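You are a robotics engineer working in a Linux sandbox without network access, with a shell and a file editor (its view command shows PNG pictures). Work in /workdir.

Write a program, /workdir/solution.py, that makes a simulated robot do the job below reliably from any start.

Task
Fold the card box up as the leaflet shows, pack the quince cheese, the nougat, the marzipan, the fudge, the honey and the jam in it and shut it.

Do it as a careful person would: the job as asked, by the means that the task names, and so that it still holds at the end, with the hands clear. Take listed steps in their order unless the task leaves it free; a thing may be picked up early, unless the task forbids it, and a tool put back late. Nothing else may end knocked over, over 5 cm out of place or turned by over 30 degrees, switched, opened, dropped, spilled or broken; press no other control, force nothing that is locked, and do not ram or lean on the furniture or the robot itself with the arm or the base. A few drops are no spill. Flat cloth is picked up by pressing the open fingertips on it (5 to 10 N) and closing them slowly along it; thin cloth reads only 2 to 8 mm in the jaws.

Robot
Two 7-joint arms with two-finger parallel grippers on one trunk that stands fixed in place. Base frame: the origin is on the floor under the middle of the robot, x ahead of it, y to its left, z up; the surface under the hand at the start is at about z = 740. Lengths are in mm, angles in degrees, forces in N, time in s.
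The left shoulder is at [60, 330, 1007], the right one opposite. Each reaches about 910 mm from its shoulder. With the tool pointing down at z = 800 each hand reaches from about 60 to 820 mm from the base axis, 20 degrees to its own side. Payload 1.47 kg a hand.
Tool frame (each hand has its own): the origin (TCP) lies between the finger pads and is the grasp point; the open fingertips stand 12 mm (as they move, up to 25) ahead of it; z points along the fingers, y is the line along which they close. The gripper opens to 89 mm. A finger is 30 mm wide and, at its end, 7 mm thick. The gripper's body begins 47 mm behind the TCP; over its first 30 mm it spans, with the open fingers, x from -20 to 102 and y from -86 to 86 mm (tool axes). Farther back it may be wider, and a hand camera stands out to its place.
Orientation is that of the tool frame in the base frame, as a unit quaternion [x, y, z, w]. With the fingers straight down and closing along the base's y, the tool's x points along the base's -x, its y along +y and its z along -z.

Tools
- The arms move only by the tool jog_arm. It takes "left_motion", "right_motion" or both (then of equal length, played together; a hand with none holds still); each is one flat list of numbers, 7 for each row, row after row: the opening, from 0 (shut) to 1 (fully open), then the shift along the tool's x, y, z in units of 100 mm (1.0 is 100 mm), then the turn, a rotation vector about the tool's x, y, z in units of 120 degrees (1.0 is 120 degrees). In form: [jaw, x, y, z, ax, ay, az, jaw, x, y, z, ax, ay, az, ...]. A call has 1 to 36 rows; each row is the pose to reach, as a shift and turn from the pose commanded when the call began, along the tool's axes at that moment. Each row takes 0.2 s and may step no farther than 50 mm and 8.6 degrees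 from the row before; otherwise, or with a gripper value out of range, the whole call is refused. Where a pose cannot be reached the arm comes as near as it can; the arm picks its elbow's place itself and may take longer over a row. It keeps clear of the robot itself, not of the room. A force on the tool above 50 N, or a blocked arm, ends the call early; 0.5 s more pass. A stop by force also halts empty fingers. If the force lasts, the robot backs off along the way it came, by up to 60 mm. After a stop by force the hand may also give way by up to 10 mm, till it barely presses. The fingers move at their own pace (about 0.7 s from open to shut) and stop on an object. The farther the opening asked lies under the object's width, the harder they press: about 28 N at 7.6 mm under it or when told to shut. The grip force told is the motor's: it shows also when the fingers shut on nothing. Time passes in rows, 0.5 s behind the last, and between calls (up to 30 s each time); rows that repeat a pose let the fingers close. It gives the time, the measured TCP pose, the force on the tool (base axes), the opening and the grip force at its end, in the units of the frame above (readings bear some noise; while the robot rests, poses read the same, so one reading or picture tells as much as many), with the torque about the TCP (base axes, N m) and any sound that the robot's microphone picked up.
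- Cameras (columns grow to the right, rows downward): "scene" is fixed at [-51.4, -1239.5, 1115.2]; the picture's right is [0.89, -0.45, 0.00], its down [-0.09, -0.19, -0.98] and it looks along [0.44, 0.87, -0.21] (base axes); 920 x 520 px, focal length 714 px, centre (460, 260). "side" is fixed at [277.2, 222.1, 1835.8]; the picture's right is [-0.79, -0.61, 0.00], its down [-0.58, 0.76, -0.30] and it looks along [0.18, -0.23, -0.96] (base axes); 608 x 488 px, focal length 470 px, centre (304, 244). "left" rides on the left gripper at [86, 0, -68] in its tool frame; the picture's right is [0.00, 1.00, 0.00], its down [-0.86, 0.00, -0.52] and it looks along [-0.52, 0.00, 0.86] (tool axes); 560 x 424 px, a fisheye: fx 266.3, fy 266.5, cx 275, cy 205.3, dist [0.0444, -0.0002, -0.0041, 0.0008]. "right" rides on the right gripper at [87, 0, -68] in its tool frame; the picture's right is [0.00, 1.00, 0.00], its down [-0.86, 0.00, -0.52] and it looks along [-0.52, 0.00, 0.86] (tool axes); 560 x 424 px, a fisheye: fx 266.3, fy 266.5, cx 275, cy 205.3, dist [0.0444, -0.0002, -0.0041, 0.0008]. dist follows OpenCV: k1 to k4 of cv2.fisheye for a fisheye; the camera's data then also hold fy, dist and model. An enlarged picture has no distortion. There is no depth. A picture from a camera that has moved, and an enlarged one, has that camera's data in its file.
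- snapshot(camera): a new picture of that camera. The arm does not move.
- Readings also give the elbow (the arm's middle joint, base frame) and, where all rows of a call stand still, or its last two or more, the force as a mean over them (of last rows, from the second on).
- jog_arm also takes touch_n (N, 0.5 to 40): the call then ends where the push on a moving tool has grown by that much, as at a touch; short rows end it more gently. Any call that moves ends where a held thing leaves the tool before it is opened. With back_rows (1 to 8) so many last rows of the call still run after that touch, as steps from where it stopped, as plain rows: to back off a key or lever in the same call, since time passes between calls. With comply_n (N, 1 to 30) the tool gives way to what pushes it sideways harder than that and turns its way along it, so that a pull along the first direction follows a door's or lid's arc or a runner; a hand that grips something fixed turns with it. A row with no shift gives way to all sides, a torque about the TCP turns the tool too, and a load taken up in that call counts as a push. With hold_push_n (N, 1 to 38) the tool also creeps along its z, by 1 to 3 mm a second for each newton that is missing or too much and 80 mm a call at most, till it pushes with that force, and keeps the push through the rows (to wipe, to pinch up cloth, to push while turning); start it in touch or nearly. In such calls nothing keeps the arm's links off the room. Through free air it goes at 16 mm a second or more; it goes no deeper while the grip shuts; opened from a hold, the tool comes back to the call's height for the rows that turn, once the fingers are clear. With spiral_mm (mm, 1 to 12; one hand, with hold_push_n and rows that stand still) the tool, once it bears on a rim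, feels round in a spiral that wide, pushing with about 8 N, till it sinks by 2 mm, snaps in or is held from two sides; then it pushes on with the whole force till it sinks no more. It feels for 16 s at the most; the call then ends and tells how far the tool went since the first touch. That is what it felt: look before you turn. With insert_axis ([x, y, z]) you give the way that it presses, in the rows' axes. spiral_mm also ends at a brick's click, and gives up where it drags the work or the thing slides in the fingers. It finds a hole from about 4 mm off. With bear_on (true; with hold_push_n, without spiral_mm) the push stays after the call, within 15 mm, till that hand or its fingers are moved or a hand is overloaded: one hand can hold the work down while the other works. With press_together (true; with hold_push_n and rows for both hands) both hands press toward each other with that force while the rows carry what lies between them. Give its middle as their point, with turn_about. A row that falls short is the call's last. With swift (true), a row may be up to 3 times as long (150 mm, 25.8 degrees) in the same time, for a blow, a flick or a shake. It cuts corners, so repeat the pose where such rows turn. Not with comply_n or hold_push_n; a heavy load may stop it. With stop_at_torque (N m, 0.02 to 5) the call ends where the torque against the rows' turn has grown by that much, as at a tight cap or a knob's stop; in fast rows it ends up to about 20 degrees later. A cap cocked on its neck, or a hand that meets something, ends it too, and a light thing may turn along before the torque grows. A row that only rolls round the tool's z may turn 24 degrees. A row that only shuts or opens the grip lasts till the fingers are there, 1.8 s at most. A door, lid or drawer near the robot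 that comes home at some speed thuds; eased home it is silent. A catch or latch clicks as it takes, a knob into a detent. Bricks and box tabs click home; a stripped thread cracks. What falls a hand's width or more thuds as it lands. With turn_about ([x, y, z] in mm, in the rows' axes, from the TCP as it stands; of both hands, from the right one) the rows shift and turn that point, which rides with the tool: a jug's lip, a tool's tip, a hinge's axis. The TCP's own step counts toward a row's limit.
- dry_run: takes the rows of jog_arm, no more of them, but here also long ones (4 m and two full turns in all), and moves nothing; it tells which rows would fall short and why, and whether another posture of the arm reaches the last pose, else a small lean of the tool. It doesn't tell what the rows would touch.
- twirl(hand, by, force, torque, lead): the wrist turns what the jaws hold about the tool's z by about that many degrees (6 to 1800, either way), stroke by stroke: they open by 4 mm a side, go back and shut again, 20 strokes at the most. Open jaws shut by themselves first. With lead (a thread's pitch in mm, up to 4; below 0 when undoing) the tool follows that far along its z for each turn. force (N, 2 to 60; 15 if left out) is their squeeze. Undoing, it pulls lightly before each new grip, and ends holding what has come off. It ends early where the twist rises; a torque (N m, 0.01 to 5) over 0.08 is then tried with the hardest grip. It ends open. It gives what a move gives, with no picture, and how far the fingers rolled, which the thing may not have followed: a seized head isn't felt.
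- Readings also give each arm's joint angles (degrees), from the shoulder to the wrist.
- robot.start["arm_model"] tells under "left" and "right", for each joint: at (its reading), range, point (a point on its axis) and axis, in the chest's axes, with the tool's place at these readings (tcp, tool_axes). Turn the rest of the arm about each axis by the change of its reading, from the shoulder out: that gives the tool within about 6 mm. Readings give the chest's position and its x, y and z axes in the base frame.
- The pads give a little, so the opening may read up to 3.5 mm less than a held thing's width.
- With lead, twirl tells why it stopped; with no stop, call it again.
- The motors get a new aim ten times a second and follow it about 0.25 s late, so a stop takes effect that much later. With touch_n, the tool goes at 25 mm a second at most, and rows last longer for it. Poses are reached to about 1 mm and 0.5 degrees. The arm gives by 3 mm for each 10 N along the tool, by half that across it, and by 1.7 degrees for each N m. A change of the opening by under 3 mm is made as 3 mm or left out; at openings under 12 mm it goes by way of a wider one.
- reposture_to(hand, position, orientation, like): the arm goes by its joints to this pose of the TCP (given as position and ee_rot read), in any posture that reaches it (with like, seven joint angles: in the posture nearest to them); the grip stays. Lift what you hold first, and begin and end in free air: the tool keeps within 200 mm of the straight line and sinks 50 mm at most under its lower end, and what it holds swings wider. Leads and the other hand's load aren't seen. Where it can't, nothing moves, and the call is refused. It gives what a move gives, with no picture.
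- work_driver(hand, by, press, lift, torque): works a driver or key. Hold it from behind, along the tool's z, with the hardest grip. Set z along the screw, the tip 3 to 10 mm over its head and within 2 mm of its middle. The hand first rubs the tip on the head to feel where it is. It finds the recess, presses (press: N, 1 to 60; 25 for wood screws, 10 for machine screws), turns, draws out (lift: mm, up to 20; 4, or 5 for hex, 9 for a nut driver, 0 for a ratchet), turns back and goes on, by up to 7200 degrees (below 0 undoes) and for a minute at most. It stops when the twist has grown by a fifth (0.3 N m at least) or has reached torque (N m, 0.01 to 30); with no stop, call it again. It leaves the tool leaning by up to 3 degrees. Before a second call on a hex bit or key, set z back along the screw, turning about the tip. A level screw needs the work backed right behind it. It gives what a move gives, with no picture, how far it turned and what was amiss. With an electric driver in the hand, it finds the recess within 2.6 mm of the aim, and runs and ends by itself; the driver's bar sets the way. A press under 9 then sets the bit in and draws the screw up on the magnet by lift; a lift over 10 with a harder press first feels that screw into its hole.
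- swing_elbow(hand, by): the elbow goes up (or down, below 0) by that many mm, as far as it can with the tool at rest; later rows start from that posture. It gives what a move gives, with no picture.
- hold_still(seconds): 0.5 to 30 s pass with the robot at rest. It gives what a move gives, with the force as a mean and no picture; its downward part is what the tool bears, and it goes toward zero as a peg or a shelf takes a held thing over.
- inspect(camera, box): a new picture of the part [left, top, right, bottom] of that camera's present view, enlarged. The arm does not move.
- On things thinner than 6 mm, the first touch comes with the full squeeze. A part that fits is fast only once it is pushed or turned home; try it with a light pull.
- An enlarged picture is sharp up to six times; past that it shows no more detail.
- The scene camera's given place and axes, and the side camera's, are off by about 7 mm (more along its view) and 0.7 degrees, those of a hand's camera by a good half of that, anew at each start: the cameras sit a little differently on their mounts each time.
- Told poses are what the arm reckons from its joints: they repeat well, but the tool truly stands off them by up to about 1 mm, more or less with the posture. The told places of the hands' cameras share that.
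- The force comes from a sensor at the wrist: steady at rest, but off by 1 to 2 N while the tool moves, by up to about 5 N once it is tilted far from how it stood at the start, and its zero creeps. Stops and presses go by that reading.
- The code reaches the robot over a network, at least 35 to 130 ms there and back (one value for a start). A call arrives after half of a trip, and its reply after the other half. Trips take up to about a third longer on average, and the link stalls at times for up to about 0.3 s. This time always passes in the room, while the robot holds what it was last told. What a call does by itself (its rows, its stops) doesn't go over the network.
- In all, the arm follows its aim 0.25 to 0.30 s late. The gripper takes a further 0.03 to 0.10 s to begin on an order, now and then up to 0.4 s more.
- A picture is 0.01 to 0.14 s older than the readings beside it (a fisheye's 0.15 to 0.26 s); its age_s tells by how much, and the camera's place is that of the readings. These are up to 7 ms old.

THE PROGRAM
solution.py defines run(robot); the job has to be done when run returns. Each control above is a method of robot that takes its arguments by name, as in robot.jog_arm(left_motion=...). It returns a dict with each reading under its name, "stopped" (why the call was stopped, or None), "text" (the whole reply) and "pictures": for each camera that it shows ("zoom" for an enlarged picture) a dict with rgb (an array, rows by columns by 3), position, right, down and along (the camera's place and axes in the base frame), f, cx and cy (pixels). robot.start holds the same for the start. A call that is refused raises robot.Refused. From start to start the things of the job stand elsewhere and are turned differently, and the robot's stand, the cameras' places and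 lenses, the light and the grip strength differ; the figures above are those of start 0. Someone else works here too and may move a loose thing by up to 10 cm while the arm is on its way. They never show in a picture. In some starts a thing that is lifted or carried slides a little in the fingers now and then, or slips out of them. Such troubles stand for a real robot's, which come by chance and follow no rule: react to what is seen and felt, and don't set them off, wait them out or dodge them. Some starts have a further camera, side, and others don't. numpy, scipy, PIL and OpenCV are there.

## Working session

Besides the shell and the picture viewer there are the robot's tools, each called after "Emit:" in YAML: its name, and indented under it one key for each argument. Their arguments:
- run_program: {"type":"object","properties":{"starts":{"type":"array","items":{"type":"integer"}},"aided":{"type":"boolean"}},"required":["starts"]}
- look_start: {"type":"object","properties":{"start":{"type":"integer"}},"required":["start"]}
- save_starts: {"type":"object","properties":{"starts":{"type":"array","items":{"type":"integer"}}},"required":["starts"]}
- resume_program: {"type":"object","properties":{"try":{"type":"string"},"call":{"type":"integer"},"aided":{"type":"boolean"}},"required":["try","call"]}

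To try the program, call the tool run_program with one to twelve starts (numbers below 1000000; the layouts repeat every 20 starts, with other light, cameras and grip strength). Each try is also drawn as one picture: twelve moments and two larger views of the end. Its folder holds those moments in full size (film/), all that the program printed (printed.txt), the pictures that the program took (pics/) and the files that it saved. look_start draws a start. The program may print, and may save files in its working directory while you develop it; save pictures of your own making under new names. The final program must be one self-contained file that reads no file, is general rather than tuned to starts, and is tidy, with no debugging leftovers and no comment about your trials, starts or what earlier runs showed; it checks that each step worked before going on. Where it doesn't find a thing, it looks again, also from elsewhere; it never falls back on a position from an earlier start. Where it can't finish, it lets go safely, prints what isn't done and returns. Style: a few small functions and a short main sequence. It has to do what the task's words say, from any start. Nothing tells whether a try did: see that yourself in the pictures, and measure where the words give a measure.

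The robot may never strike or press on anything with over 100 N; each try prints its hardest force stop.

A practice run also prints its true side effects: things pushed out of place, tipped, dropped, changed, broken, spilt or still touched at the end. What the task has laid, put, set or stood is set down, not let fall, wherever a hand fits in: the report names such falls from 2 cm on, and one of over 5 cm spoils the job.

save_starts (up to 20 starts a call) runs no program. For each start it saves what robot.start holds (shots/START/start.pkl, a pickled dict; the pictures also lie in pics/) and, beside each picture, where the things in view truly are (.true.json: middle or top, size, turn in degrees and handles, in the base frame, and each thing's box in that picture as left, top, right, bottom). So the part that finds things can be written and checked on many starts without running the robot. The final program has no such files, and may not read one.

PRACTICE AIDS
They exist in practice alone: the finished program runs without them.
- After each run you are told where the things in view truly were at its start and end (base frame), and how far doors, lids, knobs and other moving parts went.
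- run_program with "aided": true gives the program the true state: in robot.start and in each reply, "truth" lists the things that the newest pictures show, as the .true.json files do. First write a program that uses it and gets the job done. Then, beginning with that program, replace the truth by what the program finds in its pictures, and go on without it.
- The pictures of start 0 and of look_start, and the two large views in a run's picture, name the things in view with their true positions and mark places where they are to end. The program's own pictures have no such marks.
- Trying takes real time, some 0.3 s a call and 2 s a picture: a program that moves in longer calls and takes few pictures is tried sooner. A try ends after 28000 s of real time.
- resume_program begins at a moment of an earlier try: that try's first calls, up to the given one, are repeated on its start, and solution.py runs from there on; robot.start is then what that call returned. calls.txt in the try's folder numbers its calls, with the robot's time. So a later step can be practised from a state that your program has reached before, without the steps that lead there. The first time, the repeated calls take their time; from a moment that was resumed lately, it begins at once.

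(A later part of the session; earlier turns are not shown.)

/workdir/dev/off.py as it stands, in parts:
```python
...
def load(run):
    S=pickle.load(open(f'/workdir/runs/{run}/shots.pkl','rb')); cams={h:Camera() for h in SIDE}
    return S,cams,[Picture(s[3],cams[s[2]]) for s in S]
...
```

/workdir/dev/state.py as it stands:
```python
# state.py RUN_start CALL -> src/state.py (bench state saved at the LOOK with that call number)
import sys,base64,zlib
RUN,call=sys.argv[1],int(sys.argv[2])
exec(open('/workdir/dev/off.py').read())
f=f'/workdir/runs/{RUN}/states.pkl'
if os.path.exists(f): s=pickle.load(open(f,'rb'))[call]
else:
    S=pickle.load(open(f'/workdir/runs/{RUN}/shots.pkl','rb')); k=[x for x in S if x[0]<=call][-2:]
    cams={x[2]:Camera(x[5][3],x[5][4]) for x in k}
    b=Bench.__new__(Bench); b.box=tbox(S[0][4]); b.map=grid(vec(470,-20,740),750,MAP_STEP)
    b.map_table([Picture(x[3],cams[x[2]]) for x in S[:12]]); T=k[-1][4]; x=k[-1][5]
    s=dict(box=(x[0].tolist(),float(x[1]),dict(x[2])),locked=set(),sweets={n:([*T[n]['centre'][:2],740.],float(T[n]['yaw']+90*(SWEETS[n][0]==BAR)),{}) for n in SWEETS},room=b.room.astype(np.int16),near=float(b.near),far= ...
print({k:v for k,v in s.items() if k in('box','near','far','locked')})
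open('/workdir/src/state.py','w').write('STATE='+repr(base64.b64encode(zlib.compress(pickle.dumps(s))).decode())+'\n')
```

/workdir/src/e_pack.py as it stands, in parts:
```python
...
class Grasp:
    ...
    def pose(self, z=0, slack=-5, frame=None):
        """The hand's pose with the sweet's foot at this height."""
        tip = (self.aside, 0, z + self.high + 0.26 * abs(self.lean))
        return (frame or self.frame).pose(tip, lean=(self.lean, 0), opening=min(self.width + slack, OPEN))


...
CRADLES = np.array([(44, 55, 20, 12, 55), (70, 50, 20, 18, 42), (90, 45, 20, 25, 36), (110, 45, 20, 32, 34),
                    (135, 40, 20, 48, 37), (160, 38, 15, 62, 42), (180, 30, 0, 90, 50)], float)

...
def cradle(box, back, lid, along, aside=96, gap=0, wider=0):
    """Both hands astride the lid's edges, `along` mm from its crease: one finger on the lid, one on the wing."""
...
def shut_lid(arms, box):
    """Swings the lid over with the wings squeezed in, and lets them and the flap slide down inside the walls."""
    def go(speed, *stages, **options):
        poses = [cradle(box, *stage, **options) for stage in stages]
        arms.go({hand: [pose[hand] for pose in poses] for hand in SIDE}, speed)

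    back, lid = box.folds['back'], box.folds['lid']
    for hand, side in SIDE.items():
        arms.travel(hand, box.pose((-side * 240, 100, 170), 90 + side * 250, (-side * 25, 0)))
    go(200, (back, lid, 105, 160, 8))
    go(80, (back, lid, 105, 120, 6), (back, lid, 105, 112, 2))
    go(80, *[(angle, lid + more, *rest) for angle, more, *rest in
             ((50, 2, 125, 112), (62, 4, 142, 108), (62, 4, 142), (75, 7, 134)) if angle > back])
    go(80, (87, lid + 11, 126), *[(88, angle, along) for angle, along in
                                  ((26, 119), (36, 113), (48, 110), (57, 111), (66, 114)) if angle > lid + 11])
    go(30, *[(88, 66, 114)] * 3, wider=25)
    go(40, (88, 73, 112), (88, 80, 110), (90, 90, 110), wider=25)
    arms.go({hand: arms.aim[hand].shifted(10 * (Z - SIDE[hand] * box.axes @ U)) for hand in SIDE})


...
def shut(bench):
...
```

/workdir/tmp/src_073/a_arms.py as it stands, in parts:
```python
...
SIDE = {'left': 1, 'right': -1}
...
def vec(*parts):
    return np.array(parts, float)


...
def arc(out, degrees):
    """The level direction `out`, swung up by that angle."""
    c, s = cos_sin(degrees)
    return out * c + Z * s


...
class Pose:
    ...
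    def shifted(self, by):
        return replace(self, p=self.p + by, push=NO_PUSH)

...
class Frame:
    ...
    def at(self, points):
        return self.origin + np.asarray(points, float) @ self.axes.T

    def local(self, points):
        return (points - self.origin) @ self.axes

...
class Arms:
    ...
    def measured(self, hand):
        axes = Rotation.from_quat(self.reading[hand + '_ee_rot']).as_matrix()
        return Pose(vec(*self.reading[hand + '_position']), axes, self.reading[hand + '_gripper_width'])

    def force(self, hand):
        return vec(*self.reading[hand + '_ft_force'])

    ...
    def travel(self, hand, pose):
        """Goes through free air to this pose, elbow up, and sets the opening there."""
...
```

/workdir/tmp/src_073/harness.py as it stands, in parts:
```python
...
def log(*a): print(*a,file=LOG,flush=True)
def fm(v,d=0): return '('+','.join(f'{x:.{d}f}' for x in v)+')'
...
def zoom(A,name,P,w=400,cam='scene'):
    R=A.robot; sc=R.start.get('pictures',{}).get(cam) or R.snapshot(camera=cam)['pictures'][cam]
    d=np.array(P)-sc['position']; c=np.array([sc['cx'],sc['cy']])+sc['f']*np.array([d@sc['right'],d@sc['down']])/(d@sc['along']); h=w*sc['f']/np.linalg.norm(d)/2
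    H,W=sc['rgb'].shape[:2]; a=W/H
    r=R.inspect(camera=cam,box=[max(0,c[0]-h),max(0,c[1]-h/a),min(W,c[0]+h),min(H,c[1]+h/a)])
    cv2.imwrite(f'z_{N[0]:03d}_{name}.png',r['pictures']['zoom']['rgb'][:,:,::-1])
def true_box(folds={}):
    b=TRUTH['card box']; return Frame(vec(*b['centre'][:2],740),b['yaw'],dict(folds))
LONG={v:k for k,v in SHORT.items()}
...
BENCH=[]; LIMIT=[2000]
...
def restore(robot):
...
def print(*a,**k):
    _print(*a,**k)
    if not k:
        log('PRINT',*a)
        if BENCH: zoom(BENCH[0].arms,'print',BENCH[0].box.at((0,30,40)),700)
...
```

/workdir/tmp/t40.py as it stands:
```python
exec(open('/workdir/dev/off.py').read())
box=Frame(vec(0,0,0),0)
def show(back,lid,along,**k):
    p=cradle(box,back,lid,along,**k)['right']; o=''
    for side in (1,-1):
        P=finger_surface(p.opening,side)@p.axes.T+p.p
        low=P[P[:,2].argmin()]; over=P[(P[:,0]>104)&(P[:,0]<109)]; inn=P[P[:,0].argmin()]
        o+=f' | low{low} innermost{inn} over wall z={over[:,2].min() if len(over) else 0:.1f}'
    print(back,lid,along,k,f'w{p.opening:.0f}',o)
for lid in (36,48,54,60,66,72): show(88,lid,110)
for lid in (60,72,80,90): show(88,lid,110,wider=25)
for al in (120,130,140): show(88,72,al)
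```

```bash
cd /workdir; grep -n -A60 "GRASP jam" runs/074_start44/log.txt | cut -c1-220 | head -110
```

```text
79:GRASP jam right yaw270 w48 lean0 slack16 aside0 room399 awk-80 (513,191,0)
80-#95 t1019 pick:1134 | (399,22)y-90  | L:w0 R:w64 
81-#96 t1021 pick:1135 | (399,22)y-90  | L:w0 R:w64 
82-#97 t1023 pick:1137 | (399,22)y-90  | L:w0 R:w48 
83-#98 t1024 carry:1150 | (399,22)y-90  | L:w0 R:w48 
84-#99 t1029 carry:1150 | (399,22)y-90  | L:w0 R:w48 
85-#100 t1030 put_in:1489 | (399,22)y-90  | L:w0 R:w60 
86-PRINT Interrupted: test drop
87-#103 t1032 rest:615 | (399,22)y-90 Rfe=90 | L:w0 R:w60 
88-#105 t1037 rest:616 | (399,22)y-90  | L:w0 R:w0 
89-#105 t1037 rest:616 T | (399,22)y-90  | L:w0 R:w0 
90-LOOK #109 0.97 box(399.5,20.5,739.6)y-90.8 err(-1.5,-0.5)
91-#111 t1045 find:1112 | (399,22)y-90  | L:w0 R:w43 
92-#111 t1045 find:1112 T | (399,22)y-90  | L:w0 R:w43 
93-SWEETS #113  jam(360,-57)y0e(0,2)
94:GRASP jam right yaw270 w48 lean0 slack9 aside0 room2 awk63 (78,-39,3)
95-#114 t1050 pick:1132 T | (399,22)y-90  | L:w0 R:w43 
96-#115 t1052 pick:1134 | (399,22)y-90  | L:w0 R:w57 
97-#116 t1055 pick:1135 | (399,22)y-90  | L:w0 R:w57 stopped in row 2 (right hand): the force on the tool changed by as muc
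98-#117 t1056 pick:1137 | (399,22)y-90  | L:w0 R:w48 
99-#118 t1057 carry:1150 | (399,22)y-90  | L:w0 R:w48 
100-#119 t1058 carry:1150 | (399,22)y-90  | L:w0 R:w48 
101-#120 t1064 carry:1150 | (399,22)y-90  | L:w0 R:w48 
102-#121 t1068 carry:1150 | (399,22)y-90  | L:w0 R:w48 
103-#122 t1070 carry:1150 | (399,22)y-90  | L:w0 R:w48 stopped in row 2 (right hand): the force on the tool changed by as muc
104-#123 t1072 set_down:1165 | (399,22)y-90  | L:w0 R:w54 
105-#124 t1073 rest:615 | (399,22)y-90  | L:w0 R:w54 
106-#126 t1079 rest:616 | (399,22)y-90  | L:w0 R:w0 
107-#126 t1079 rest:616 T | (399,22)y-90  | L:w0 R:w0 
108-LOOK #130 0.96 box(399.1,20.6,739.6)y-90.8 err(-1.4,-0.1)
109-#132 t1088 find:1112 | (399,22)y-90  | L:w0 R:w43 
110-#132 t1088 find:1112 T | (399,22)y-90  | L:w0 R:w43 
111-SWEETS #134  jam(354,-303)y0e(1,3)
112:GRASP jam right yaw300 w48 lean0 slack16 aside0 room183 awk-80 (324,-41,0)
113-#135 t1091 pick:1134 | (399,22)y-90  | L:w0 R:w64 
114-#136 t1093 pick:1135 | (399,22)y-90  | L:w0 R:w64 
115-#137 t1094 pick:1137 | (399,22)y-90  | L:w0 R:w47 
116-#138 t1096 carry:1150 | (399,22)y-90  | L:w0 R:w47 
117-#139 t1099 carry:1150 | (399,22)y-90  | L:w0 R:w47 
118-#140 t1102 carry:1150 | (399,22)y-90  | L:w0 R:w47 stopped in row 2 (right hand): the force on the tool changed by as muc
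119-#141 t1104 set_down:1165 | (397,22)y-91  | L:w0 R:w54 
120-#142 t1105 rest:615 | (397,22)y-91  | L:w0 R:w54 
121-#144 t1110 rest:616 | (397,22)y-91  | L:w0 R:w0 
122-#144 t1110 rest:616 T | (397,22)y-91  | L:w0 R:w0 
123-LOOK #148 0.92 box(397.9,20.0,739.6)y-91.3 err(-2.0,-0.9)
124-#149 t1118 count_in:1253 T | (397,22)y-91  | L:w0 R:w0 
125-SWEETS #151  mar(438,76)y0e(-3,0)-1 nou(437,26)y0e(-2,0)-1 qui(441,-32)y0e(-2,1)-1 jam(360,-39)y0e(-2,1) hon(360,19)y0e(-3,-0) fud(361,84)y176e(-3,-1)+3
126-#152 t1121 rest:615 | (397,22)y-91  | L:w0 R:w0 
127-#153 t1126 rest:616 T | (397,22)y-91  | L:w0 R:w0 
128-LOOK #157 0.93 box(397.6,19.7,739.6)y-91.4 err(-2.3,-0.6) bw=35 lid=9
129-#158 t1132 shut_lid:1307 T | (397,22)y-91  | L:w0 R:w0 
130-#159 t1134 shut_lid:1307 T | (397,22)y-91  | L:w0 R:w0 
131-#160 t1136 shut_lid:1308 | (397,22)y-91  | L:w55 R:w56 
132-#161 t1138 shut_lid:1309 | (397,21)y-91  | L:w55 R:w56 
133-#162 t1142 shut_lid:1310 | (396,21)y-92 TILT1 bw=81 Lw=100 lid=10 Rw=100 | L:e(1,4,-0)F(0,7,-2)w36 R:e(0,-4,0)F(-1,-6,-0)w36 
134-#163 t1145 shut_lid:1312 | (393,20)y-91 Lbe=120 Ls=92 lid=58 Rbe=120 Rs=92 | L:e(16,6,23)F(8,9,39)w45 D29 R:e(15,-6,23)F(7,-10,34)w44 D28 
135-#164 t1147 shut_lid:1314 | (393,18)y-91 Lbe=97 Lw=88 Ls=90 lid=64 Rbe=96 Rw=88 | L:F(0,-0,2)w66 R:w66 
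136-#165 t1150 shut_lid:1315 | (386,18)y-90 lid=89 | L:F(1,0,2)w74 R:w74 
137-#166 t1151 shut_lid:1316 | (386,18)y-90  | L:w76 R:w74 
138-#167 t1152 rest:615 | (386,18)y-90  | L:w76 R:w74 
139-#169 t1157 rest:616 | (386,18)y-90  | L:w0 R:w74 
140-#169 t1157 rest:616 T | (386,18)y-90  | L:w0 R:w74 
141-#170 t1158 rest:615 | (386,18)y-90  | L:w0 R:w74 
142-#172 t1162 rest:616 | (386,18)y-90  | L:w0 R:w0 
143-#172 t1162 rest:616 T | (386,18)y-90  | L:w0 R:w0 
144-LOOK #176 0.72 box(382.0,16.4,739.6)y-90.6 err(-1.6,4.0) Rw=90/88 Lw=90/88 bw=86 lid=93/89
145-#177 t1171 press_lid:1328 T | (386,18)y-90  | L:w0 R:w0 
146-#178 t1172 press_lid:1329 | (386,18)y-90  | L:w0 R:w0 
147-#179 t1173 press_lid:1330 | (386,18)y-90  | L:w0 R:F(-1,-0,1)w0 
148-#180 t1174 rest:615 | (386,18)y-90  | L:w0 R:F(-1,-0,1)w0 
149-#181 t1175 rest:616 T | (386,18)y-90  | L:w0 R:w0 
150-#182 t1176 rest:615 | (386,18)y-90  | L:w0 R:w0 
151-#183 t1181 rest:616 T | (386,18)y-90  | L:w0 R:w0 
```

```bash
cd /workdir; tail -32 runs/074_start44/calls.txt | head -12; wc -l runs/074_start44/calls.txt; python3 - <<'E'
import pickle
S=pickle.load(open('/workdir/runs/074_start44/shots.pkl','rb'))
s=[x for x in S if x[0]<=157][-1]
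for n,t in s[4].items(): print(n,{k:v for k,v in t.items() if k not in('name','box')})
E
```

```text
577 1120.8 s jog_arm
578 1126.3 s reposture_to
579 1127.4 s hold_still
580 1127.5 s snapshot
581 1128.6 s hold_still
582 1128.7 s snapshot
583 1132.0 s reposture_to
584 1133.8 s reposture_to
585 1136.2 s jog_arm
586 1138.3 s jog_arm
587 1141.7 s jog_arm
588 1145.4 s jog_arm
608 runs/074_start44/calls.txt
card box {'centre': [397.0, 22.0, 741.0], 'size': [213.0, 183.0, 3.0], 'yaw': -91.0, 'tilt': 0, 'foot_top_z': [740.0, 743.0]}
quince cheese {'centre': [439.0, -31.0, 753.0], 'size': [56.0, 44.0, 20.0], 'yaw': -1.0, 'tilt': 0, 'foot_top_z': [743.0, 763.0]}
card box inside {'top': [399.0, 22.0, 743.0], 'size': [186.0, 146.0], 'yaw': -91.0}
nougat {'centre': [435.0, 26.0, 752.0], 'size': [30.0, 72.0, 18.0], 'yaw': -91.0, 'tilt': 0, 'foot_top_z': [743.0, 761.0]}
marzipan {'centre': [435.0, 76.0, 752.0], 'size': [30.0, 72.0, 18.0], 'yaw': 89.0, 'tilt': 0, 'foot_top_z': [743.0, 761.0]}
fudge {'centre': [358.0, 83.0, 753.0], 'size': [56.0, 44.0, 20.0], 'yaw': 179.0, 'tilt': 0, 'foot_top_z': [743.0, 763.0]}
honey {'centre': [357.0, 19.0, 754.0], 'size': [48.0, 48.0, 22.0], 'yaw': -109.0, 'tilt': 0, 'foot_top_z': [743.0, 765.0]}
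jam {'centre': [358.0, -38.0, 754.0], 'size': [48.0, 48.0, 22.0], 'yaw': -148.0, 'tilt': 0, 'foot_top_z': [743.0, 765.0]}
card box left lid wing {'centre': [586.0, 131.0, 846.0], 'handles': [[586.0, 139.0, 863.0]], 'moves': 'turns', 'axis': [0.74, -0.01, 0.68], 'pivot': [595.0, 121.0, 831.0], 'now': 59.4, 'shut_open': [90.0, 0.0]}
card box left side {'centre': [399.0, 128.0, 767.0], 'moves': 'turns', 'axis': [1.0, -0.01, 0.0], 'pivot': [399.0, 128.0, 741.0], 'now': 89.4, 'shut_open': [90.0, 0.0]}
card box right lid wing {'centre': [582.0, -92.0, 846.0], 'handles': [[582.0, -99.0, 864.0]], 'moves': 'turns', 'axis': [-0.74, 0.01, -0.68], 'pivot': [592.0, -83.0, 831.0], 'now': 61.9, 'shut_open': [90.0, 0.0]}
card box right side {'centre': [396.0, -85.0, 767.0], 'moves': 'turns', 'axis': [-1.0, 0.01, 0.0], 'pivot': [396.0, -85.0, 741.0], 'now': 90.0, 'shut_open': [90.0, 0.0]}
card box left back ear {'centre': [483.0, 99.0, 767.0], 'handles': [[480.0, 77.0, 757.0]], 'moves': 'turns', 'axis': [0.0, -0.01, -1.0], 'pivot': [487.0, 127.0, 768.0], 'now': 97.1, 'shut_open': [90.0, 0.0]}
card box right back ear {'centre': [482.0, -58.0, 767.0], 'handles': [[480.0, -36.0, 763.0]], 'moves': 'turns', 'axis': [0.0, 0.0, 1.0], 'pivot': [484.0, -86.0, 768.0], 'now': 95.2, 'shut_open': [90.0, 0.0]}
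card box wall top {'centre': [309.0, 23.0, 793.0], 'moves': 'turns', 'axis': [0.01, 1.0, 0.0], 'pivot': [305.0, 23.0, 792.0], 'now': 90.5, 'shut_open': [90.0, 0.0]}
card box inner wall {'centre': [312.0, 23.0, 767.0], 'handles': [[313.0, 23.0, 750.0]], 'moves': 'turns', 'axis': [0.01, 1.0, 0.0], 'pivot': [312.0, 23.0, 793.0], 'now': 88.7, 'shut_open': [90.0, 0.0]}
card box back wall {'centre': [509.0, 20.0, 757.0], 'moves': 'turns', 'axis': [-0.01, -1.0, 0.0], 'pivot': [489.0, 20.0, 741.0], 'now': 37.1, 'shut_open': [90.0, 0.0]}
card box front wall {'centre': [305.0, 23.0, 767.0], 'moves': 'turns', 'axis': [0.01, 1.0, 0.0], 'pivot': [306.0, 23.0, 741.0], 'now': 89.4, 'shut_open': [90.0, 0.0]}
card box lid {'centre': [593.0, 19.0, 831.0], 'moves': 'turns', 'axis': [-0.01, -1.0, 0.0], 'pivot': [529.0, 20.0, 772.0], 'now': 5.4, 'shut_open': [90.0, 0.0]}
card box lid flap {'centre': [641.0, 18.0, 903.0], 'handles': [[630.0, 18.0, 912.0]], 'moves': 'turns', 'axis': [-0.01, -1.0, 0.0], 'pivot': [657.0, 18.0, 889.0], 'now': 97.4, 'shut_open': [90.0, 0.0]}
card box right front ear {'centre': [308.0, -54.0, 767.0], 'handles': [[308.0, -31.0, 763.0]], 'moves': 'turns', 'axis': [0.0, 0.0, -1.0], 'pivot': [307.0, -83.0, 768.0], 'now': 89.6, 'shut_open': [90.0, 0.0]}
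```

```bash
cd /workdir; python3 dev/state.py 074_start44 157; cat > src/exp.py <<'E'

LIMIT[0]=1500
def detail(arms,tag):
    tb=true_box(); g=lambda n: NOW.get('card box '+LONG[n],{}).get('now',np.nan)
    c=tb.local(vec(*TRUTH['card box lid']['centre'])); L=TRUTH['card box lid']['now']
    bws=np.arange(20,110,.25); bw=bws[np.argmin([np.linalg.norm((vec(0,91.5,1.5)+51*arc(V,b)+86.5*arc(V,b+L)-c)[1:]) for b in bws])]
    s=' '.join(f'{n}={g(n):.0f}' for n in ('bw','lid','Lw','Rw','Lbe','Rbe','Ls','Rs','flap'))
    F=[fm(arms.force(h)@tb.axes) for h in SIDE]; e=[fm((arms.measured(h).p-arms.aim[h].p)@tb.axes) for h in SIDE]
    log('D',tag,f'bw*={bw:.0f} lidu={c[0]:.1f}',s,'box',fm(BENCH[0].box.local(tb.origin)[:2]),f"t{TRUTH['card box']['tilt']}",'F',*F,'e',*e,*[f'w{arms.measured(h).opening:.0f}' for h in SIDE])
def stepwise(b,stages):
    arms,box=b.arms,b.box
    def go(speed,*stages,**options):
        poses=[cradle(box,*stage,**options) for stage in stages]
        arms.go({hand:[pose[hand] for pose in poses] for hand in SIDE},speed); detail(arms,str(stages[-1])+str(options or ''))
    back,lid=box.folds['back'],box.folds['lid']
    for hand,side in SIDE.items(): arms.travel(hand,box.pose((-side*240,100,170),90+side*250,(-side*25,0)))
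    go(200,(back,lid,105,160,8)); go(80,(back,lid,105,120,6),(back,lid,105,112,2))
    go(80,*[(angle,lid+more,*rest) for angle,more,*rest in ((50,2,125,112),(62,4,142,108),(62,4,142),(75,7,134)) if angle>back])
    for st in stages:
        go(80,st)
        if st[1] in (42,52): zoom(arms,f'l{st[1]}',box.at((100,70,50)),200)
        if max(np.linalg.norm(arms.force(h)) for h in SIDE)>25: zoom(arms,'jam',box.at((100,70,50)),200); break
    go(30,*[st]*3,wider=25)
    go(40,(88,73,112),wider=25); go(40,(88,80,110),wider=25); go(40,(90,85,110),wider=25); go(40,(90,90,110),wider=25)
def experiment(robot):
    b=restore(robot)
    stepwise(b,[(87,20,126),(88,26,119),(88,31,116),(88,36,113),(88,42,111),(88,48,110),(88,52,110),(88,57,111),(88,62,113),(88,66,114)])
E
dev/mk exp
```

```text
{'box': ([397.55374812098614, 19.650576663439242, 739.6413601349979], -91.3870551971992, {('side', 1): 90, ('side', -1): 90, ('ear', 1, -1): 90, ('ear', -1, -1): 90, 'rim': 90, 'front': 90, 'inner': 90, ('ear', 1, 1): 93, ('ear', -1, 1): 93, ('wing', 1): 63, ('wing', -1): 63, 'flap': 97, 'back': np.float64(35.10637372203611), 'lid': np.float64(8.575428240505692)}, ()), 'near': 284.0, 'far': 758.0}
```

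Emit:
resume_program:
  try: "074_start44"
  call: 582
  aided: true

```text
start 44: the program ran to its end; ended at 1157 s after 24 calls; force stops 0; side effects: sweets box lid is still touched; sweets jam was dropped, not set down; jam was let fall 5 cm into its place; picture: runs/075_start44/film.png
truly, at the start (base frame, mm): card box middle [466.0, -213.0, 741.0], turned 21.0 degrees; quince cheese middle [538.0, 416.0, 750.0], turned 67.0 degrees; card box inside top [465.0, -211.0, 743.0], turned 21.0 degrees; nougat middle [376.0, 282.0, 749.0], turned -29.0 degrees; marzipan middle [634.0, 63.0, 749.0], turned -160.0 degrees; fudge middle [372.0, -470.0, 750.0], turned 27.0 degrees; honey middle [481.0, -515.0, 751.0], turned 162.0 degrees; jam middle [586.0, -492.0, 751.0], turned -115.0 degrees; card box lid flap middle [345.0, 101.0, 741.0], turned to 0.0 degrees (shut 90.0, open 0.0); card box left front ear middle [385.0, -370.0, 741.0], turned to -0.0 degrees (shut 90.0, open 0.0); card box lid middle [383.0, 1.0, 741.0], turned to -0.0 degrees (shut 90.0, open 0.0); card box left side middle [342.0, -261.0, 741.0], turned to 0.0 degrees (shut 90.0, open 0.0); card box right lid wing middle [496.0, 48.0, 741.0], turned to 0.0 degrees (shut 90.0, open 0.0); card box front wall middle [508.0, -323.0, 741.0], turned to -0.0 degrees (shut 90.0, open 0.0); card box wall top middle [518.0, -349.0, 741.0], turned to -0.0 degrees (shut 90.0, open 0.0); card box inner wall middle [528.0, -376.0, 741.0], turned to -0.0 degrees (shut 90.0, open 0.0)
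truly, at the end (base frame, mm): card box middle [389.0, 20.0, 741.0], turned -90.0 degrees; quince cheese middle [419.0, -34.0, 753.0], turned -3.0 degrees; card box inside top [391.0, 19.0, 743.0], turned -90.0 degrees; nougat middle [429.0, 24.0, 752.0], turned -91.0 degrees; marzipan middle [410.0, 77.0, 752.0], turned 90.0 degrees; fudge middle [346.0, 81.0, 753.0], turned -180.0 degrees; honey middle [350.0, 16.0, 754.0], turned -109.0 degrees; jam middle [352.0, -40.0, 754.0], turned -147.0 degrees; card box left lid wing middle [391.0, 122.0, 773.0], turned to 88.1 degrees (shut 90.0, open 0.0); card box right lid wing middle [390.0, -83.0, 773.0], turned to 88.2 degrees (shut 90.0, open 0.0); card box left side middle [390.0, 126.0, 767.0], turned to 90.5 degrees (shut 90.0, open 0.0); card box right side middle [389.0, -87.0, 767.0], turned to 91.0 degrees (shut 90.0, open 0.0); card box lid middle [394.0, 19.0, 793.0], turned to 89.2 degrees (shut 90.0, open 0.0); card box lid flap middle [310.0, 20.0, 772.0], turned to 97.4 degrees (shut 90.0, open 0.0); card box wall top middle [301.0, 20.0, 793.0], turned to 90.5 degrees (shut 90.0, open 0.0); card box inner wall middle [305.0, 20.0, 767.0], turned to 88.7 degrees (shut 90.0, open 0.0)
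truly, parts that move: card box lid flap turns from 90 (shut) to 0 (open) degrees: 0 at the start, 0 to 97.4 on the way, 97.4 at the end; card box left front ear turns from 90 (shut) to 0 (open) degrees: -0 at the start, -0 to -0 on the way, -0 at the end; card box lid turns from 90 (shut) to 0 (open) degrees: -0 at the start, -0 to 89.2 on the way, 89.2 at the end; card box left side turns from 90 (shut) to 0 (open) degrees: 0 at the start, 0 to 91.6 on the way, 90.5 at the end; card box right lid wing turns from 90 (shut) to 0 (open) degrees: 0 at the start, 0 to 102.5 on the way, 88.2 at the end; card box front wall turns from 90 (shut) to 0 (open) degrees: -0 at the start, -0 to 89.4 on the way, 89.4 at the end; card box wall top turns from 90 (shut) to 0 (open) degrees: -0 at the start, -0 to 90.5 on the way, 90.5 at the end; card box inner wall turns from 90 (shut) to 0 (open) degrees: -0 at the start, -0 to 89 on the way, 88.7 at the end
```

```bash
cd /workdir; grep -E "^D |EXC" runs/075_start44/log.txt | cut -c1-230; ls runs/075_start44/z_*
```

```text
D (np.float64(35.10637372203611), np.float64(8.575428240505692), 105, 160, 8) bw*=37 lidu=-0.4 bw=37 lid=5 Lw=59 Rw=62 Lbe=97 Rbe=95 Ls=nan Rs=nan flap=97 box (-2,-1) t0 F (-0,-0,-0) (-0,-1,-0) e (-1,0,1) (-0,-0,0) w55 w56
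D (np.float64(35.10637372203611), np.float64(8.575428240505692), 105, 112, 2) bw*=38 lidu=1.6 bw=38 lid=6 Lw=59 Rw=62 Lbe=97 Rbe=95 Ls=nan Rs=nan flap=97 box (-1,-1) t0 F (-1,-0,-0) (0,-1,-1) e (-0,0,0) (-0,0,-0) w55 w56
D (75, np.float64(15.575428240505692), 134) bw*=83 lidu=-0.2 bw=nan lid=11 Lw=100 Rw=99 Lbe=97 Rbe=95 Ls=89 Rs=90 flap=97 box (-1,2) t0 F (-8,-0,-1) (7,-0,-0) e (-4,1,-0) (4,1,-0) w36 w36
D (87, 20, 126) bw*=83 lidu=-0.2 bw=nan lid=30 Lw=102 Rw=99 Lbe=97 Rbe=95 Ls=89 Rs=90 flap=97 box (-1,2) t0 F (-7,-1,2) (7,-1,2) e (-3,1,1) (3,1,1) w36 w36
D (88, 26, 119) bw*=74 lidu=-0.0 bw=nan lid=49 Lw=102 Rw=100 Lbe=97 Rbe=95 Ls=89 Rs=90 flap=97 box (-1,2) t0 F (-7,-1,2) (7,-2,1) e (-3,0,1) (3,1,0) w36 w36
D (88, 31, 116) bw*=72 lidu=0.1 bw=nan lid=56 Lw=102 Rw=99 Lbe=97 Rbe=95 Ls=89 Rs=90 flap=97 box (-1,2) t0 F (-7,-0,1) (6,-1,1) e (-4,-0,1) (3,0,1) w36 w36
D (88, 36, 113) bw*=73 lidu=0.2 bw=nan lid=57 Lw=103 Rw=100 Lbe=100 Rbe=98 Ls=90 Rs=90 flap=97 box (-1,1) t0 F (-5,-0,2) (6,-0,2) e (-3,0,1) (3,1,2) w36 w35
D (88, 42, 111) bw*=75 lidu=0.4 bw=nan lid=57 Lw=103 Rw=100 Lbe=110 Rbe=108 Ls=91 Rs=91 flap=97 box (-1,1) t0 F (-5,1,7) (5,0,5) e (-3,3,4) (2,2,3) w36 w36
D (88, 48, 110) bw*=77 lidu=0.5 bw=nan lid=57 Lw=102 Rw=99 Lbe=119 Rbe=117 Ls=92 Rs=92 flap=97 box (-1,1) t0 F (-6,4,15) (6,2,14) e (-4,6,10) (3,6,8) w38 w37
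D (88, 52, 110) bw*=78 lidu=0.6 bw=nan lid=57 Lw=101 Rw=98 Lbe=122 Rbe=121 Ls=92 Rs=92 flap=97 box (-1,1) t0 F (-8,5,22) (6,3,18) e (-4,8,13) (4,8,12) w38 w38
D (88, 57, 111) bw*=80 lidu=0.7 bw=nan lid=58 Lw=103 Rw=101 Lbe=120 Rbe=120 Ls=92 Rs=92 flap=97 box (-1,1) t0 F (-7,5,22) (6,4,22) e (-5,9,14) (3,9,14) w42 w37
D (88, 62, 113) bw*=88 lidu=0.4 bw=nan lid=62 Lw=102 Rw=102 Lbe=98 Rbe=96 Ls=92 Rs=92 flap=97 box (-0,1) t0 F (-5,0,1) (3,-1,0) e (-2,0,1) (2,-1,-0) w40 w40
D (88, 66, 114) bw*=89 lidu=0.5 bw=nan lid=65 Lw=102 Rw=102 Lbe=97 Rbe=96 Ls=92 Rs=92 flap=97 box (-0,1) t0 F (-6,0,0) (5,-2,1) e (-2,0,1) (2,-0,0) w40 w40
D (88, 66, 114){'wider': 25} bw*=90 lidu=0.5 bw=nan lid=65 Lw=90 Rw=90 Lbe=97 Rbe=96 Ls=91 Rs=91 flap=97 box (-0,1) t0 F (-0,-0,0) (-0,-1,-0) e (-0,-0,-0) (0,-0,0) w66 w66
D (88, 73, 112){'wider': 25} bw*=90 lidu=0.7 bw=nan lid=70 Lw=89 Rw=90 Lbe=97 Rbe=96 Ls=91 Rs=91 flap=97 box (-0,1) t0 F (0,0,2) (0,-1,0) e (-0,1,0) (1,0,0) w66 w66
D (88, 80, 110){'wider': 25} bw*=90 lidu=0.8 bw=nan lid=77 Lw=88 Rw=89 Lbe=97 Rbe=96 Ls=90 Rs=91 flap=97 box (-0,1) t0 F (-1,1,2) (0,-0,1) e (0,1,1) (0,-0,0) w70 w70
D (90, 85, 110){'wider': 25} bw*=90 lidu=0.8 bw=nan lid=84 Lw=88 Rw=88 Lbe=97 Rbe=96 Ls=90 Rs=91 flap=97 box (-0,1) t0 F (-1,0,3) (0,-0,0) e (0,0,1) (-0,0,0) w73 w73
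D (90, 90, 110){'wider': 25} bw*=90 lidu=1.0 bw=nan lid=89 Lw=88 Rw=88 Lbe=nan Rbe=nan Ls=90 Rs=91 flap=97 box (-0,-9) t0 F (-0,0,-0) (0,0,1) e (-0,-0,-1) (0,-0,-0) w76 w74
runs/075_start44/z_012_l42.png
runs/075_start44/z_016_l52.png
```

```bash
cd /workdir; cat > tmp/t42.py <<'E'
exec(open('/workdir/tmp/t40.py').read().split('for lid in')[0])
for st in ((88,66,130),(88,73,130),(88,80,130),(90,85,130),(90,89,130),(90,90,130)):
    show(*st,wider=25); print('    tcp',cradle(box,*st,wider=25)['right'].p)
for st in ((88,48,130),(88,57,130),(88,66,130),(88,70,130)): show(*st)
E
python3 tmp/t42.py
```

```text
88 66 130 {'wider': 25} w66  | low[126.1 -14.8  61. ] innermost[116.  -40.6  74.4] over wall z=0.0 | low[68.8  8.  99.7] innermost[ 58.7 -17.8 113.1] over wall z=0.0
    tcp [104.1 -12.9 102.4]
88 73 130 {'wider': 25} w67  | low[125.3 -15.5  45.9] innermost[116.  -42.3  58. ] over wall z=0.0 | low[66.   3.8 86.5] innermost[ 56.7 -23.   98.5] over wall z=0.0
    tcp [102.3 -16.4  87.4]
88 80 130 {'wider': 25} w70  | low[124.3 -13.5  33.2] innermost[116.  -41.9  41.9] over wall z=0.0 | low[60.9 -1.  75.4] innermost[ 52.6 -29.3  84.1] over wall z=0.0
    tcp [ 98.8 -19.8  73.8]
90 85 130 {'wider': 25} w73  | low[123.1 -11.8  21.2] innermost[116.  -41.2  26.8] over wall z=0.0 | low[55.3 -6.5 63.3] innermost[ 48.2 -35.9  68.9] over wall z=0.0
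    tcp [ 94.9 -23.2  60. ]
90 89 130 {'wider': 25} w75  | low[122.3  -9.2  14.6] innermost[116.  -39.1  18.5] over wall z=0.0 | low[51.9 -8.1 55.9] innermost[ 45.6 -38.   59.8] over wall z=0.0
    tcp [ 92.6 -23.5  52. ]
90 90 130 {'wider': 25} w75  | low[122.1 -68.5  13. ] innermost[116.  -53.5  16.5] over wall z=0.0 | low[ 51.  -68.5  54. ] innermost[ 45.  -38.5  57.5] over wall z=0.0
    tcp [ 92.  -53.5  50. ]
88 48 130 {} w37  | low[108.1   7.5 110.5] innermost[ 96.  -15.8 126.6] over wall z=110.5 | low[ 74.2  26.4 131.8] innermost[ 62.2   3.1 147.9] over wall z=0.0
88 57 130 {} w39  | low[107.1  -1.8  93.3] innermost[ 96.  -26.4 108.1] over wall z=93.3 | low[ 71.4  15.3 116.7] innermost[ 60.3  -9.3 131.5] over wall z=0.0
88 66 130 {} w41  | low[106.1  -8.1  74.8] innermost[ 96.  -33.9  88.3] over wall z=74.8 | low[ 68.5   6.9 100.2] innermost[ 58.4 -18.9 113.7] over wall z=0.0
88 70 130 {} w42  | low[105.6  -9.9  66.3] innermost[ 96.  -36.2  79.1] over wall z=66.3 | low[67.2  4.1 92.5] innermost[ 57.5 -22.2 105.3] over wall z=0.0
```

```bash
cd /workdir; python3 - <<'E'
p='src/e_pack.py'; s=open(p).read()
a="(180, 30, 0, 90, 50)]"; assert a in s
s=s.replace(a,"(180, 30, 1, 88, 50)]")
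open(p,'w').write(s)
p='src/exp.py'; s=open(p).read()
s=s[:s.index('def experiment')]+'''def experiment(robot):
    b=restore(robot)
    stepwise(b,[(87,20,127),(88,26,127),(88,31,127),(88,36,128),(88,42,129),(88,48,130),(88,53,130),(88,57,130),(88,62,130),(88,68,130)])
'''
s=s.replace("go(40,(88,73,112),wider=25); go(40,(88,80,110),wider=25); go(40,(90,85,110),wider=25); go(40,(90,90,110),wider=25)","go(40,(89,74,128),wider=25); go(40,(90,80,126),wider=25); go(40,(90,85,126),wider=25); go(40,(90,90,126),wider=25)")
s=s.replace("        if st[1] in (42,52): zoom(arms,f'l{st[1]}',box.at((100,70,50)),200)\n","")
open(p,'w').write(s)
E
python3 tmp/t42.py | sed -n 9,12p; dev/mk exp
```

```text
90 89 130 {'wider': 25} w75  | low[122.6  -9.3  14.5] innermost[116.  -39.1  18.9] over wall z=0.0 | low[52.3 -6.7 55.7] innermost[ 45.6 -36.5  60.1] over wall z=0.0
    tcp [ 92.8 -22.7  52.1]
90 90 130 {'wider': 25} w75  | low[122.4  -8.6  13. ] innermost[116.  -38.5  17. ] over wall z=0.0 | low[51.4 -7.  54. ] innermost[ 45.  -36.9  58. ] over wall z=0.0
    tcp [ 92.2 -22.6  50.3]
```

Emit:
resume_program:
  try: "074_start44"
  call: 582
  aided: true

```text
start 44: the program ran to its end; ended at 1156 s after 20 calls; force stops 0; side effects: sweets box lid is still touched; sweets jam was dropped, not set down; jam was let fall 5 cm into its place; picture: runs/076_start44/film.png
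truly, at the start (base frame, mm): card box middle [466.0, -213.0, 741.0], turned 21.0 degrees; quince cheese middle [538.0, 416.0, 750.0], turned 67.0 degrees; card box inside top [465.0, -211.0, 743.0], turned 21.0 degrees; nougat middle [376.0, 282.0, 749.0], turned -29.0 degrees; marzipan middle [634.0, 63.0, 749.0], turned -160.0 degrees; fudge middle [372.0, -470.0, 750.0], turned 27.0 degrees; honey middle [481.0, -515.0, 751.0], turned 162.0 degrees; jam middle [586.0, -492.0, 751.0], turned -115.0 degrees; card box lid flap middle [345.0, 101.0, 741.0], turned to 0.0 degrees (shut 90.0, open 0.0); card box left front ear middle [385.0, -370.0, 741.0], turned to -0.0 degrees (shut 90.0, open 0.0); card box lid middle [383.0, 1.0, 741.0], turned to -0.0 degrees (shut 90.0, open 0.0); card box left side middle [342.0, -261.0, 741.0], turned to 0.0 degrees (shut 90.0, open 0.0); card box right lid wing middle [496.0, 48.0, 741.0], turned to 0.0 degrees (shut 90.0, open 0.0); card box front wall middle [508.0, -323.0, 741.0], turned to -0.0 degrees (shut 90.0, open 0.0); card box wall top middle [518.0, -349.0, 741.0], turned to -0.0 degrees (shut 90.0, open 0.0); card box inner wall middle [528.0, -376.0, 741.0], turned to -0.0 degrees (shut 90.0, open 0.0)
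truly, at the end (base frame, mm): card box middle [395.0, 19.0, 741.0], turned -91.0 degrees; quince cheese middle [437.0, -34.0, 753.0], turned -2.0 degrees; card box inside top [397.0, 19.0, 743.0], turned -91.0 degrees; nougat middle [434.0, 23.0, 752.0], turned -92.0 degrees; marzipan middle [434.0, 73.0, 752.0], turned 88.0 degrees; fudge middle [358.0, 81.0, 753.0], turned 178.0 degrees; honey middle [356.0, 17.0, 754.0], turned -109.0 degrees; jam middle [356.0, -40.0, 754.0], turned -148.0 degrees; card box left lid wing middle [398.0, 122.0, 774.0], turned to 87.8 degrees (shut 90.0, open 0.0); card box right lid wing middle [394.0, -83.0, 774.0], turned to 88.0 degrees (shut 90.0, open 0.0); card box left side middle [398.0, 126.0, 767.0], turned to 89.4 degrees (shut 90.0, open 0.0); card box right side middle [393.0, -87.0, 767.0], turned to 90.0 degrees (shut 90.0, open 0.0); card box lid middle [400.0, 19.0, 794.0], turned to 88.5 degrees (shut 90.0, open 0.0); card box left back ear middle [482.0, 96.0, 767.0], turned to 97.1 degrees (shut 90.0, open 0.0); card box right back ear middle [479.0, -61.0, 767.0], turned to 95.5 degrees (shut 90.0, open 0.0); card box lid flap middle [316.0, 21.0, 774.0], turned to 97.4 degrees (shut 90.0, open 0.0)
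truly, parts that move: card box lid flap turns from 90 (shut) to 0 (open) degrees: 0 at the start, 0 to 97.4 on the way, 97.4 at the end; card box left front ear turns from 90 (shut) to 0 (open) degrees: -0 at the start, -0 to -0 on the way, -0 at the end; card box lid turns from 90 (shut) to 0 (open) degrees: -0 at the start, -0 to 88.5 on the way, 88.5 at the end; card box left side turns from 90 (shut) to 0 (open) degrees: 0 at the start, 0 to 89.4 on the way, 89.4 at the end; card box right lid wing turns from 90 (shut) to 0 (open) degrees: 0 at the start, 0 to 104.1 on the way, 88 at the end; card box front wall turns from 90 (shut) to 0 (open) degrees: -0 at the start, -0 to -0 on the way, -0 at the end; card box wall top turns from 90 (shut) to 0 (open) degrees: -0 at the start, -0 to 90.5 on the way, 90.5 at the end; card box inner wall turns from 90 (shut) to 0 (open) degrees: -0 at the start, -0 to 88.7 on the way, 88.7 at the end
```

```bash
cd /workdir; grep -E "^D |EXC" runs/076_start44/log.txt | cut -c1-230 | tail -n +3
```

```text
D (75, np.float64(15.575428240505692), 134) bw*=82 lidu=0.3 bw=nan lid=10 Lw=100 Rw=99 Lbe=97 Rbe=95 Ls=89 Rs=90 flap=97 box (-0,1) t1 F (-7,0,-2) (7,-1,0) e (-4,1,0) (4,2,0) w36 w36
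D (87, 20, 127) bw*=88 lidu=-0.1 bw=nan lid=22 Lw=101 Rw=100 Lbe=97 Rbe=95 Ls=89 Rs=90 flap=97 box (-0,-1) t0 F (-7,-1,1) (6,-1,2) e (-3,1,2) (3,1,2) w36 w36
D (88, 26, 127) bw*=90 lidu=0.1 bw=nan lid=26 Lw=102 Rw=100 Lbe=97 Rbe=95 Ls=89 Rs=90 flap=97 box (-0,-1) t0 F (-7,-1,3) (6,-1,1) e (-3,1,2) (3,1,1) w36 w36
D (88, 31, 127) bw*=90 lidu=0.2 bw=nan lid=31 Lw=102 Rw=101 Lbe=97 Rbe=95 Ls=89 Rs=90 flap=97 box (-0,-1) t0 F (-7,-2,3) (5,-1,0) e (-3,0,1) (3,0,1) w36 w35
D (88, 36, 128) bw*=90 lidu=0.3 bw=nan lid=35 Lw=102 Rw=101 Lbe=97 Rbe=95 Ls=89 Rs=90 flap=97 box (-0,-1) t0 F (-7,-0,0) (7,-2,3) e (-3,1,1) (3,1,1) w36 w36
D (88, 42, 129) bw*=90 lidu=0.4 bw=nan lid=40 Lw=102 Rw=101 Lbe=97 Rbe=95 Ls=89 Rs=90 flap=97 box (-0,-1) t0 F (-7,0,1) (7,-1,1) e (-3,1,1) (3,1,1) w36 w36
D (88, 48, 130) bw*=91 lidu=0.5 bw=nan lid=46 Lw=105 Rw=103 Lbe=97 Rbe=96 Ls=89 Rs=90 flap=97 box (-0,-1) t0 F (-7,1,-0) (7,0,0) e (-3,1,1) (3,1,0) w36 w36
D (88, 53, 130) bw*=90 lidu=0.6 bw=nan lid=52 Lw=99 Rw=101 Lbe=97 Rbe=96 Ls=89 Rs=90 flap=97 box (-0,-2) t0 F (-6,0,1) (5,-1,1) e (-3,0,1) (3,1,1) w40 w40
D (88, 57, 130) bw*=90 lidu=0.7 bw=nan lid=56 Lw=101 Rw=101 Lbe=97 Rbe=96 Ls=89 Rs=90 flap=97 box (-0,-2) t0 F (-6,-0,0) (6,-1,0) e (-3,0,1) (3,0,1) w40 w40
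D (88, 62, 130) bw*=90 lidu=0.7 bw=nan lid=61 Lw=101 Rw=103 Lbe=97 Rbe=96 Ls=89 Rs=90 flap=97 box (-0,-2) t0 F (-7,1,-1) (6,-2,2) e (-3,0,1) (3,0,1) w40 w40
D (88, 68, 130) bw*=90 lidu=0.8 bw=nan lid=68 Lw=103 Rw=104 Lbe=97 Rbe=96 Ls=89 Rs=90 flap=97 box (-0,-2) t0 F (-7,-1,1) (6,-1,1) e (-3,0,0) (3,0,0) w40 w40
D (88, 68, 130){'wider': 25} bw*=91 lidu=0.8 bw=nan lid=69 Lw=88 Rw=88 Lbe=97 Rbe=96 Ls=89 Rs=90 flap=97 box (-0,-2) t0 F (-0,0,-0) (-0,-1,-0) e (1,1,1) (-0,0,0) w66 w66
D (89, 74, 128){'wider': 25} bw*=91 lidu=0.9 bw=nan lid=71 Lw=88 Rw=88 Lbe=97 Rbe=96 Ls=89 Rs=90 flap=97 box (-0,-2) t0 F (-1,1,2) (0,-1,-0) e (0,1,1) (0,0,1) w69 w69
D (90, 80, 126){'wider': 25} bw*=91 lidu=0.9 bw=nan lid=78 Lw=88 Rw=88 Lbe=97 Rbe=96 Ls=89 Rs=90 flap=97 box (-0,-2) t0 F (-1,1,1) (0,-1,-0) e (1,0,0) (-0,0,1) w72 w72
D (90, 85, 126){'wider': 25} bw*=91 lidu=0.9 bw=nan lid=84 Lw=88 Rw=88 Lbe=97 Rbe=96 Ls=89 Rs=90 flap=97 box (-0,-2) t0 F (-0,1,2) (-0,-1,0) e (-0,0,0) (0,0,0) w72 w72
D (90, 90, 126){'wider': 25} bw*=90 lidu=-0.1 bw=nan lid=88 Lw=88 Rw=88 Lbe=97 Rbe=96 Ls=89 Rs=90 flap=97 box (1,-3) t0 F (-0,0,2) (0,-1,0) e (1,-0,0) (0,-1,0) w76 w75
```

```bash
cd /workdir; python3 - <<'E'
p='src/e_pack.py'; s=open(p).read()
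a=s[s.index("    go(80, (87, lid + 11, 126)"):s.index("    arms.go({hand: arms.aim[hand].shifted(10 * (Z")]
b='''    go(80, (87, lid + 11, 127), *[(88, angle, along) for angle, along in
                                  ((26, 128), (36, 130), (48, 133), (58, 133), (68, 132)) if angle > lid + 11])
    go(30, *[(88, 68, 132)] * 3, wider=25)
    go(40, (90, 80, 128), (90, 90, 126), wider=25)
'''
s=s.replace(a,b)
s=s.replace('''    """Swings the lid over with the wings squeezed in, and lets them and the flap slide down inside the walls."""
''','''    """Swings the lid over with the wings squeezed in, and lets them and the flap slide down inside the walls.

    The fingers first slide toward the crease, which holds the box down, then away, which draws the back wall upright.
    """
''')
open(p,'w').write(s)
E
cp src/exp.py tmp/exp_stepwise.py; cat > src/exp.py <<'E'

LIMIT[0]=1500
def experiment(robot):
    b=restore(robot); shut(b)
E
dev/mk exp
```

```text
(no output)
```

Emit:
resume_program:
  try: "074_start44"
  call: 582
  aided: true

```text
start 44: the program ran to its end; ended at 1180 s after 28 calls; force stops 0; side effects: sweets jam was dropped, not set down; jam was let fall 5 cm into its place; picture: runs/077_start44/film.png
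truly, at the start (base frame, mm): card box middle [466.0, -213.0, 741.0], turned 21.0 degrees; quince cheese middle [538.0, 416.0, 750.0], turned 67.0 degrees; card box inside top [465.0, -211.0, 743.0], turned 21.0 degrees; nougat middle [376.0, 282.0, 749.0], turned -29.0 degrees; marzipan middle [634.0, 63.0, 749.0], turned -160.0 degrees; fudge middle [372.0, -470.0, 750.0], turned 27.0 degrees; honey middle [481.0, -515.0, 751.0], turned 162.0 degrees; jam middle [586.0, -492.0, 751.0], turned -115.0 degrees; card box lid flap middle [345.0, 101.0, 741.0], turned to 0.0 degrees (shut 90.0, open 0.0); card box left front ear middle [385.0, -370.0, 741.0], turned to -0.0 degrees (shut 90.0, open 0.0); card box lid middle [383.0, 1.0, 741.0], turned to -0.0 degrees (shut 90.0, open 0.0); card box left side middle [342.0, -261.0, 741.0], turned to 0.0 degrees (shut 90.0, open 0.0); card box right lid wing middle [496.0, 48.0, 741.0], turned to 0.0 degrees (shut 90.0, open 0.0); card box front wall middle [508.0, -323.0, 741.0], turned to -0.0 degrees (shut 90.0, open 0.0); card box wall top middle [518.0, -349.0, 741.0], turned to -0.0 degrees (shut 90.0, open 0.0); card box inner wall middle [528.0, -376.0, 741.0], turned to -0.0 degrees (shut 90.0, open 0.0)
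truly, at the end (base frame, mm): card box middle [395.0, 20.0, 741.0], turned -91.0 degrees; quince cheese middle [436.0, -33.0, 753.0], turned -2.0 degrees; card box inside top [397.0, 20.0, 743.0], turned -91.0 degrees; nougat middle [433.0, 24.0, 752.0], turned -92.0 degrees; marzipan middle [433.0, 74.0, 752.0], turned 88.0 degrees; fudge middle [357.0, 82.0, 753.0], turned 178.0 degrees; honey middle [355.0, 17.0, 754.0], turned -109.0 degrees; jam middle [356.0, -39.0, 754.0], turned -148.0 degrees; card box left lid wing middle [398.0, 123.0, 772.0], turned to 87.9 degrees (shut 90.0, open 0.0); card box left side middle [397.0, 127.0, 767.0], turned to 89.4 degrees (shut 90.0, open 0.0); card box right lid wing middle [394.0, -83.0, 772.0], turned to 88.0 degrees (shut 90.0, open 0.0); card box right side middle [392.0, -86.0, 767.0], turned to 90.0 degrees (shut 90.0, open 0.0); card box left back ear middle [481.0, 97.0, 767.0], turned to 97.1 degrees (shut 90.0, open 0.0); card box lid middle [399.0, 20.0, 792.0], turned to 89.5 degrees (shut 90.0, open 0.0); card box right back ear middle [479.0, -60.0, 767.0], turned to 95.4 degrees (shut 90.0, open 0.0); card box wall top middle [306.0, 22.0, 793.0], turned to 90.5 degrees (shut 90.0, open 0.0)
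truly, parts that move: card box lid flap turns from 90 (shut) to 0 (open) degrees: 0 at the start, 0 to 97.4 on the way, 97.4 at the end; card box left front ear turns from 90 (shut) to 0 (open) degrees: -0 at the start, -0 to -0 on the way, -0 at the end; card box lid turns from 90 (shut) to 0 (open) degrees: -0 at the start, -0 to 89.5 on the way, 89.5 at the end; card box left side turns from 90 (shut) to 0 (open) degrees: 0 at the start, 0 to 89.4 on the way, 89.4 at the end; card box right lid wing turns from 90 (shut) to 0 (open) degrees: 0 at the start, 0 to 103.5 on the way, 88 at the end; card box front wall turns from 90 (shut) to 0 (open) degrees: -0 at the start, -0 to 89.4 on the way, 89.4 at the end; card box wall top turns from 90 (shut) to 0 (open) degrees: -0 at the start, -0 to 90.5 on the way, 90.5 at the end; card box inner wall turns from 90 (shut) to 0 (open) degrees: -0 at the start, -0 to 88.7 on the way, 88.7 at the end
```

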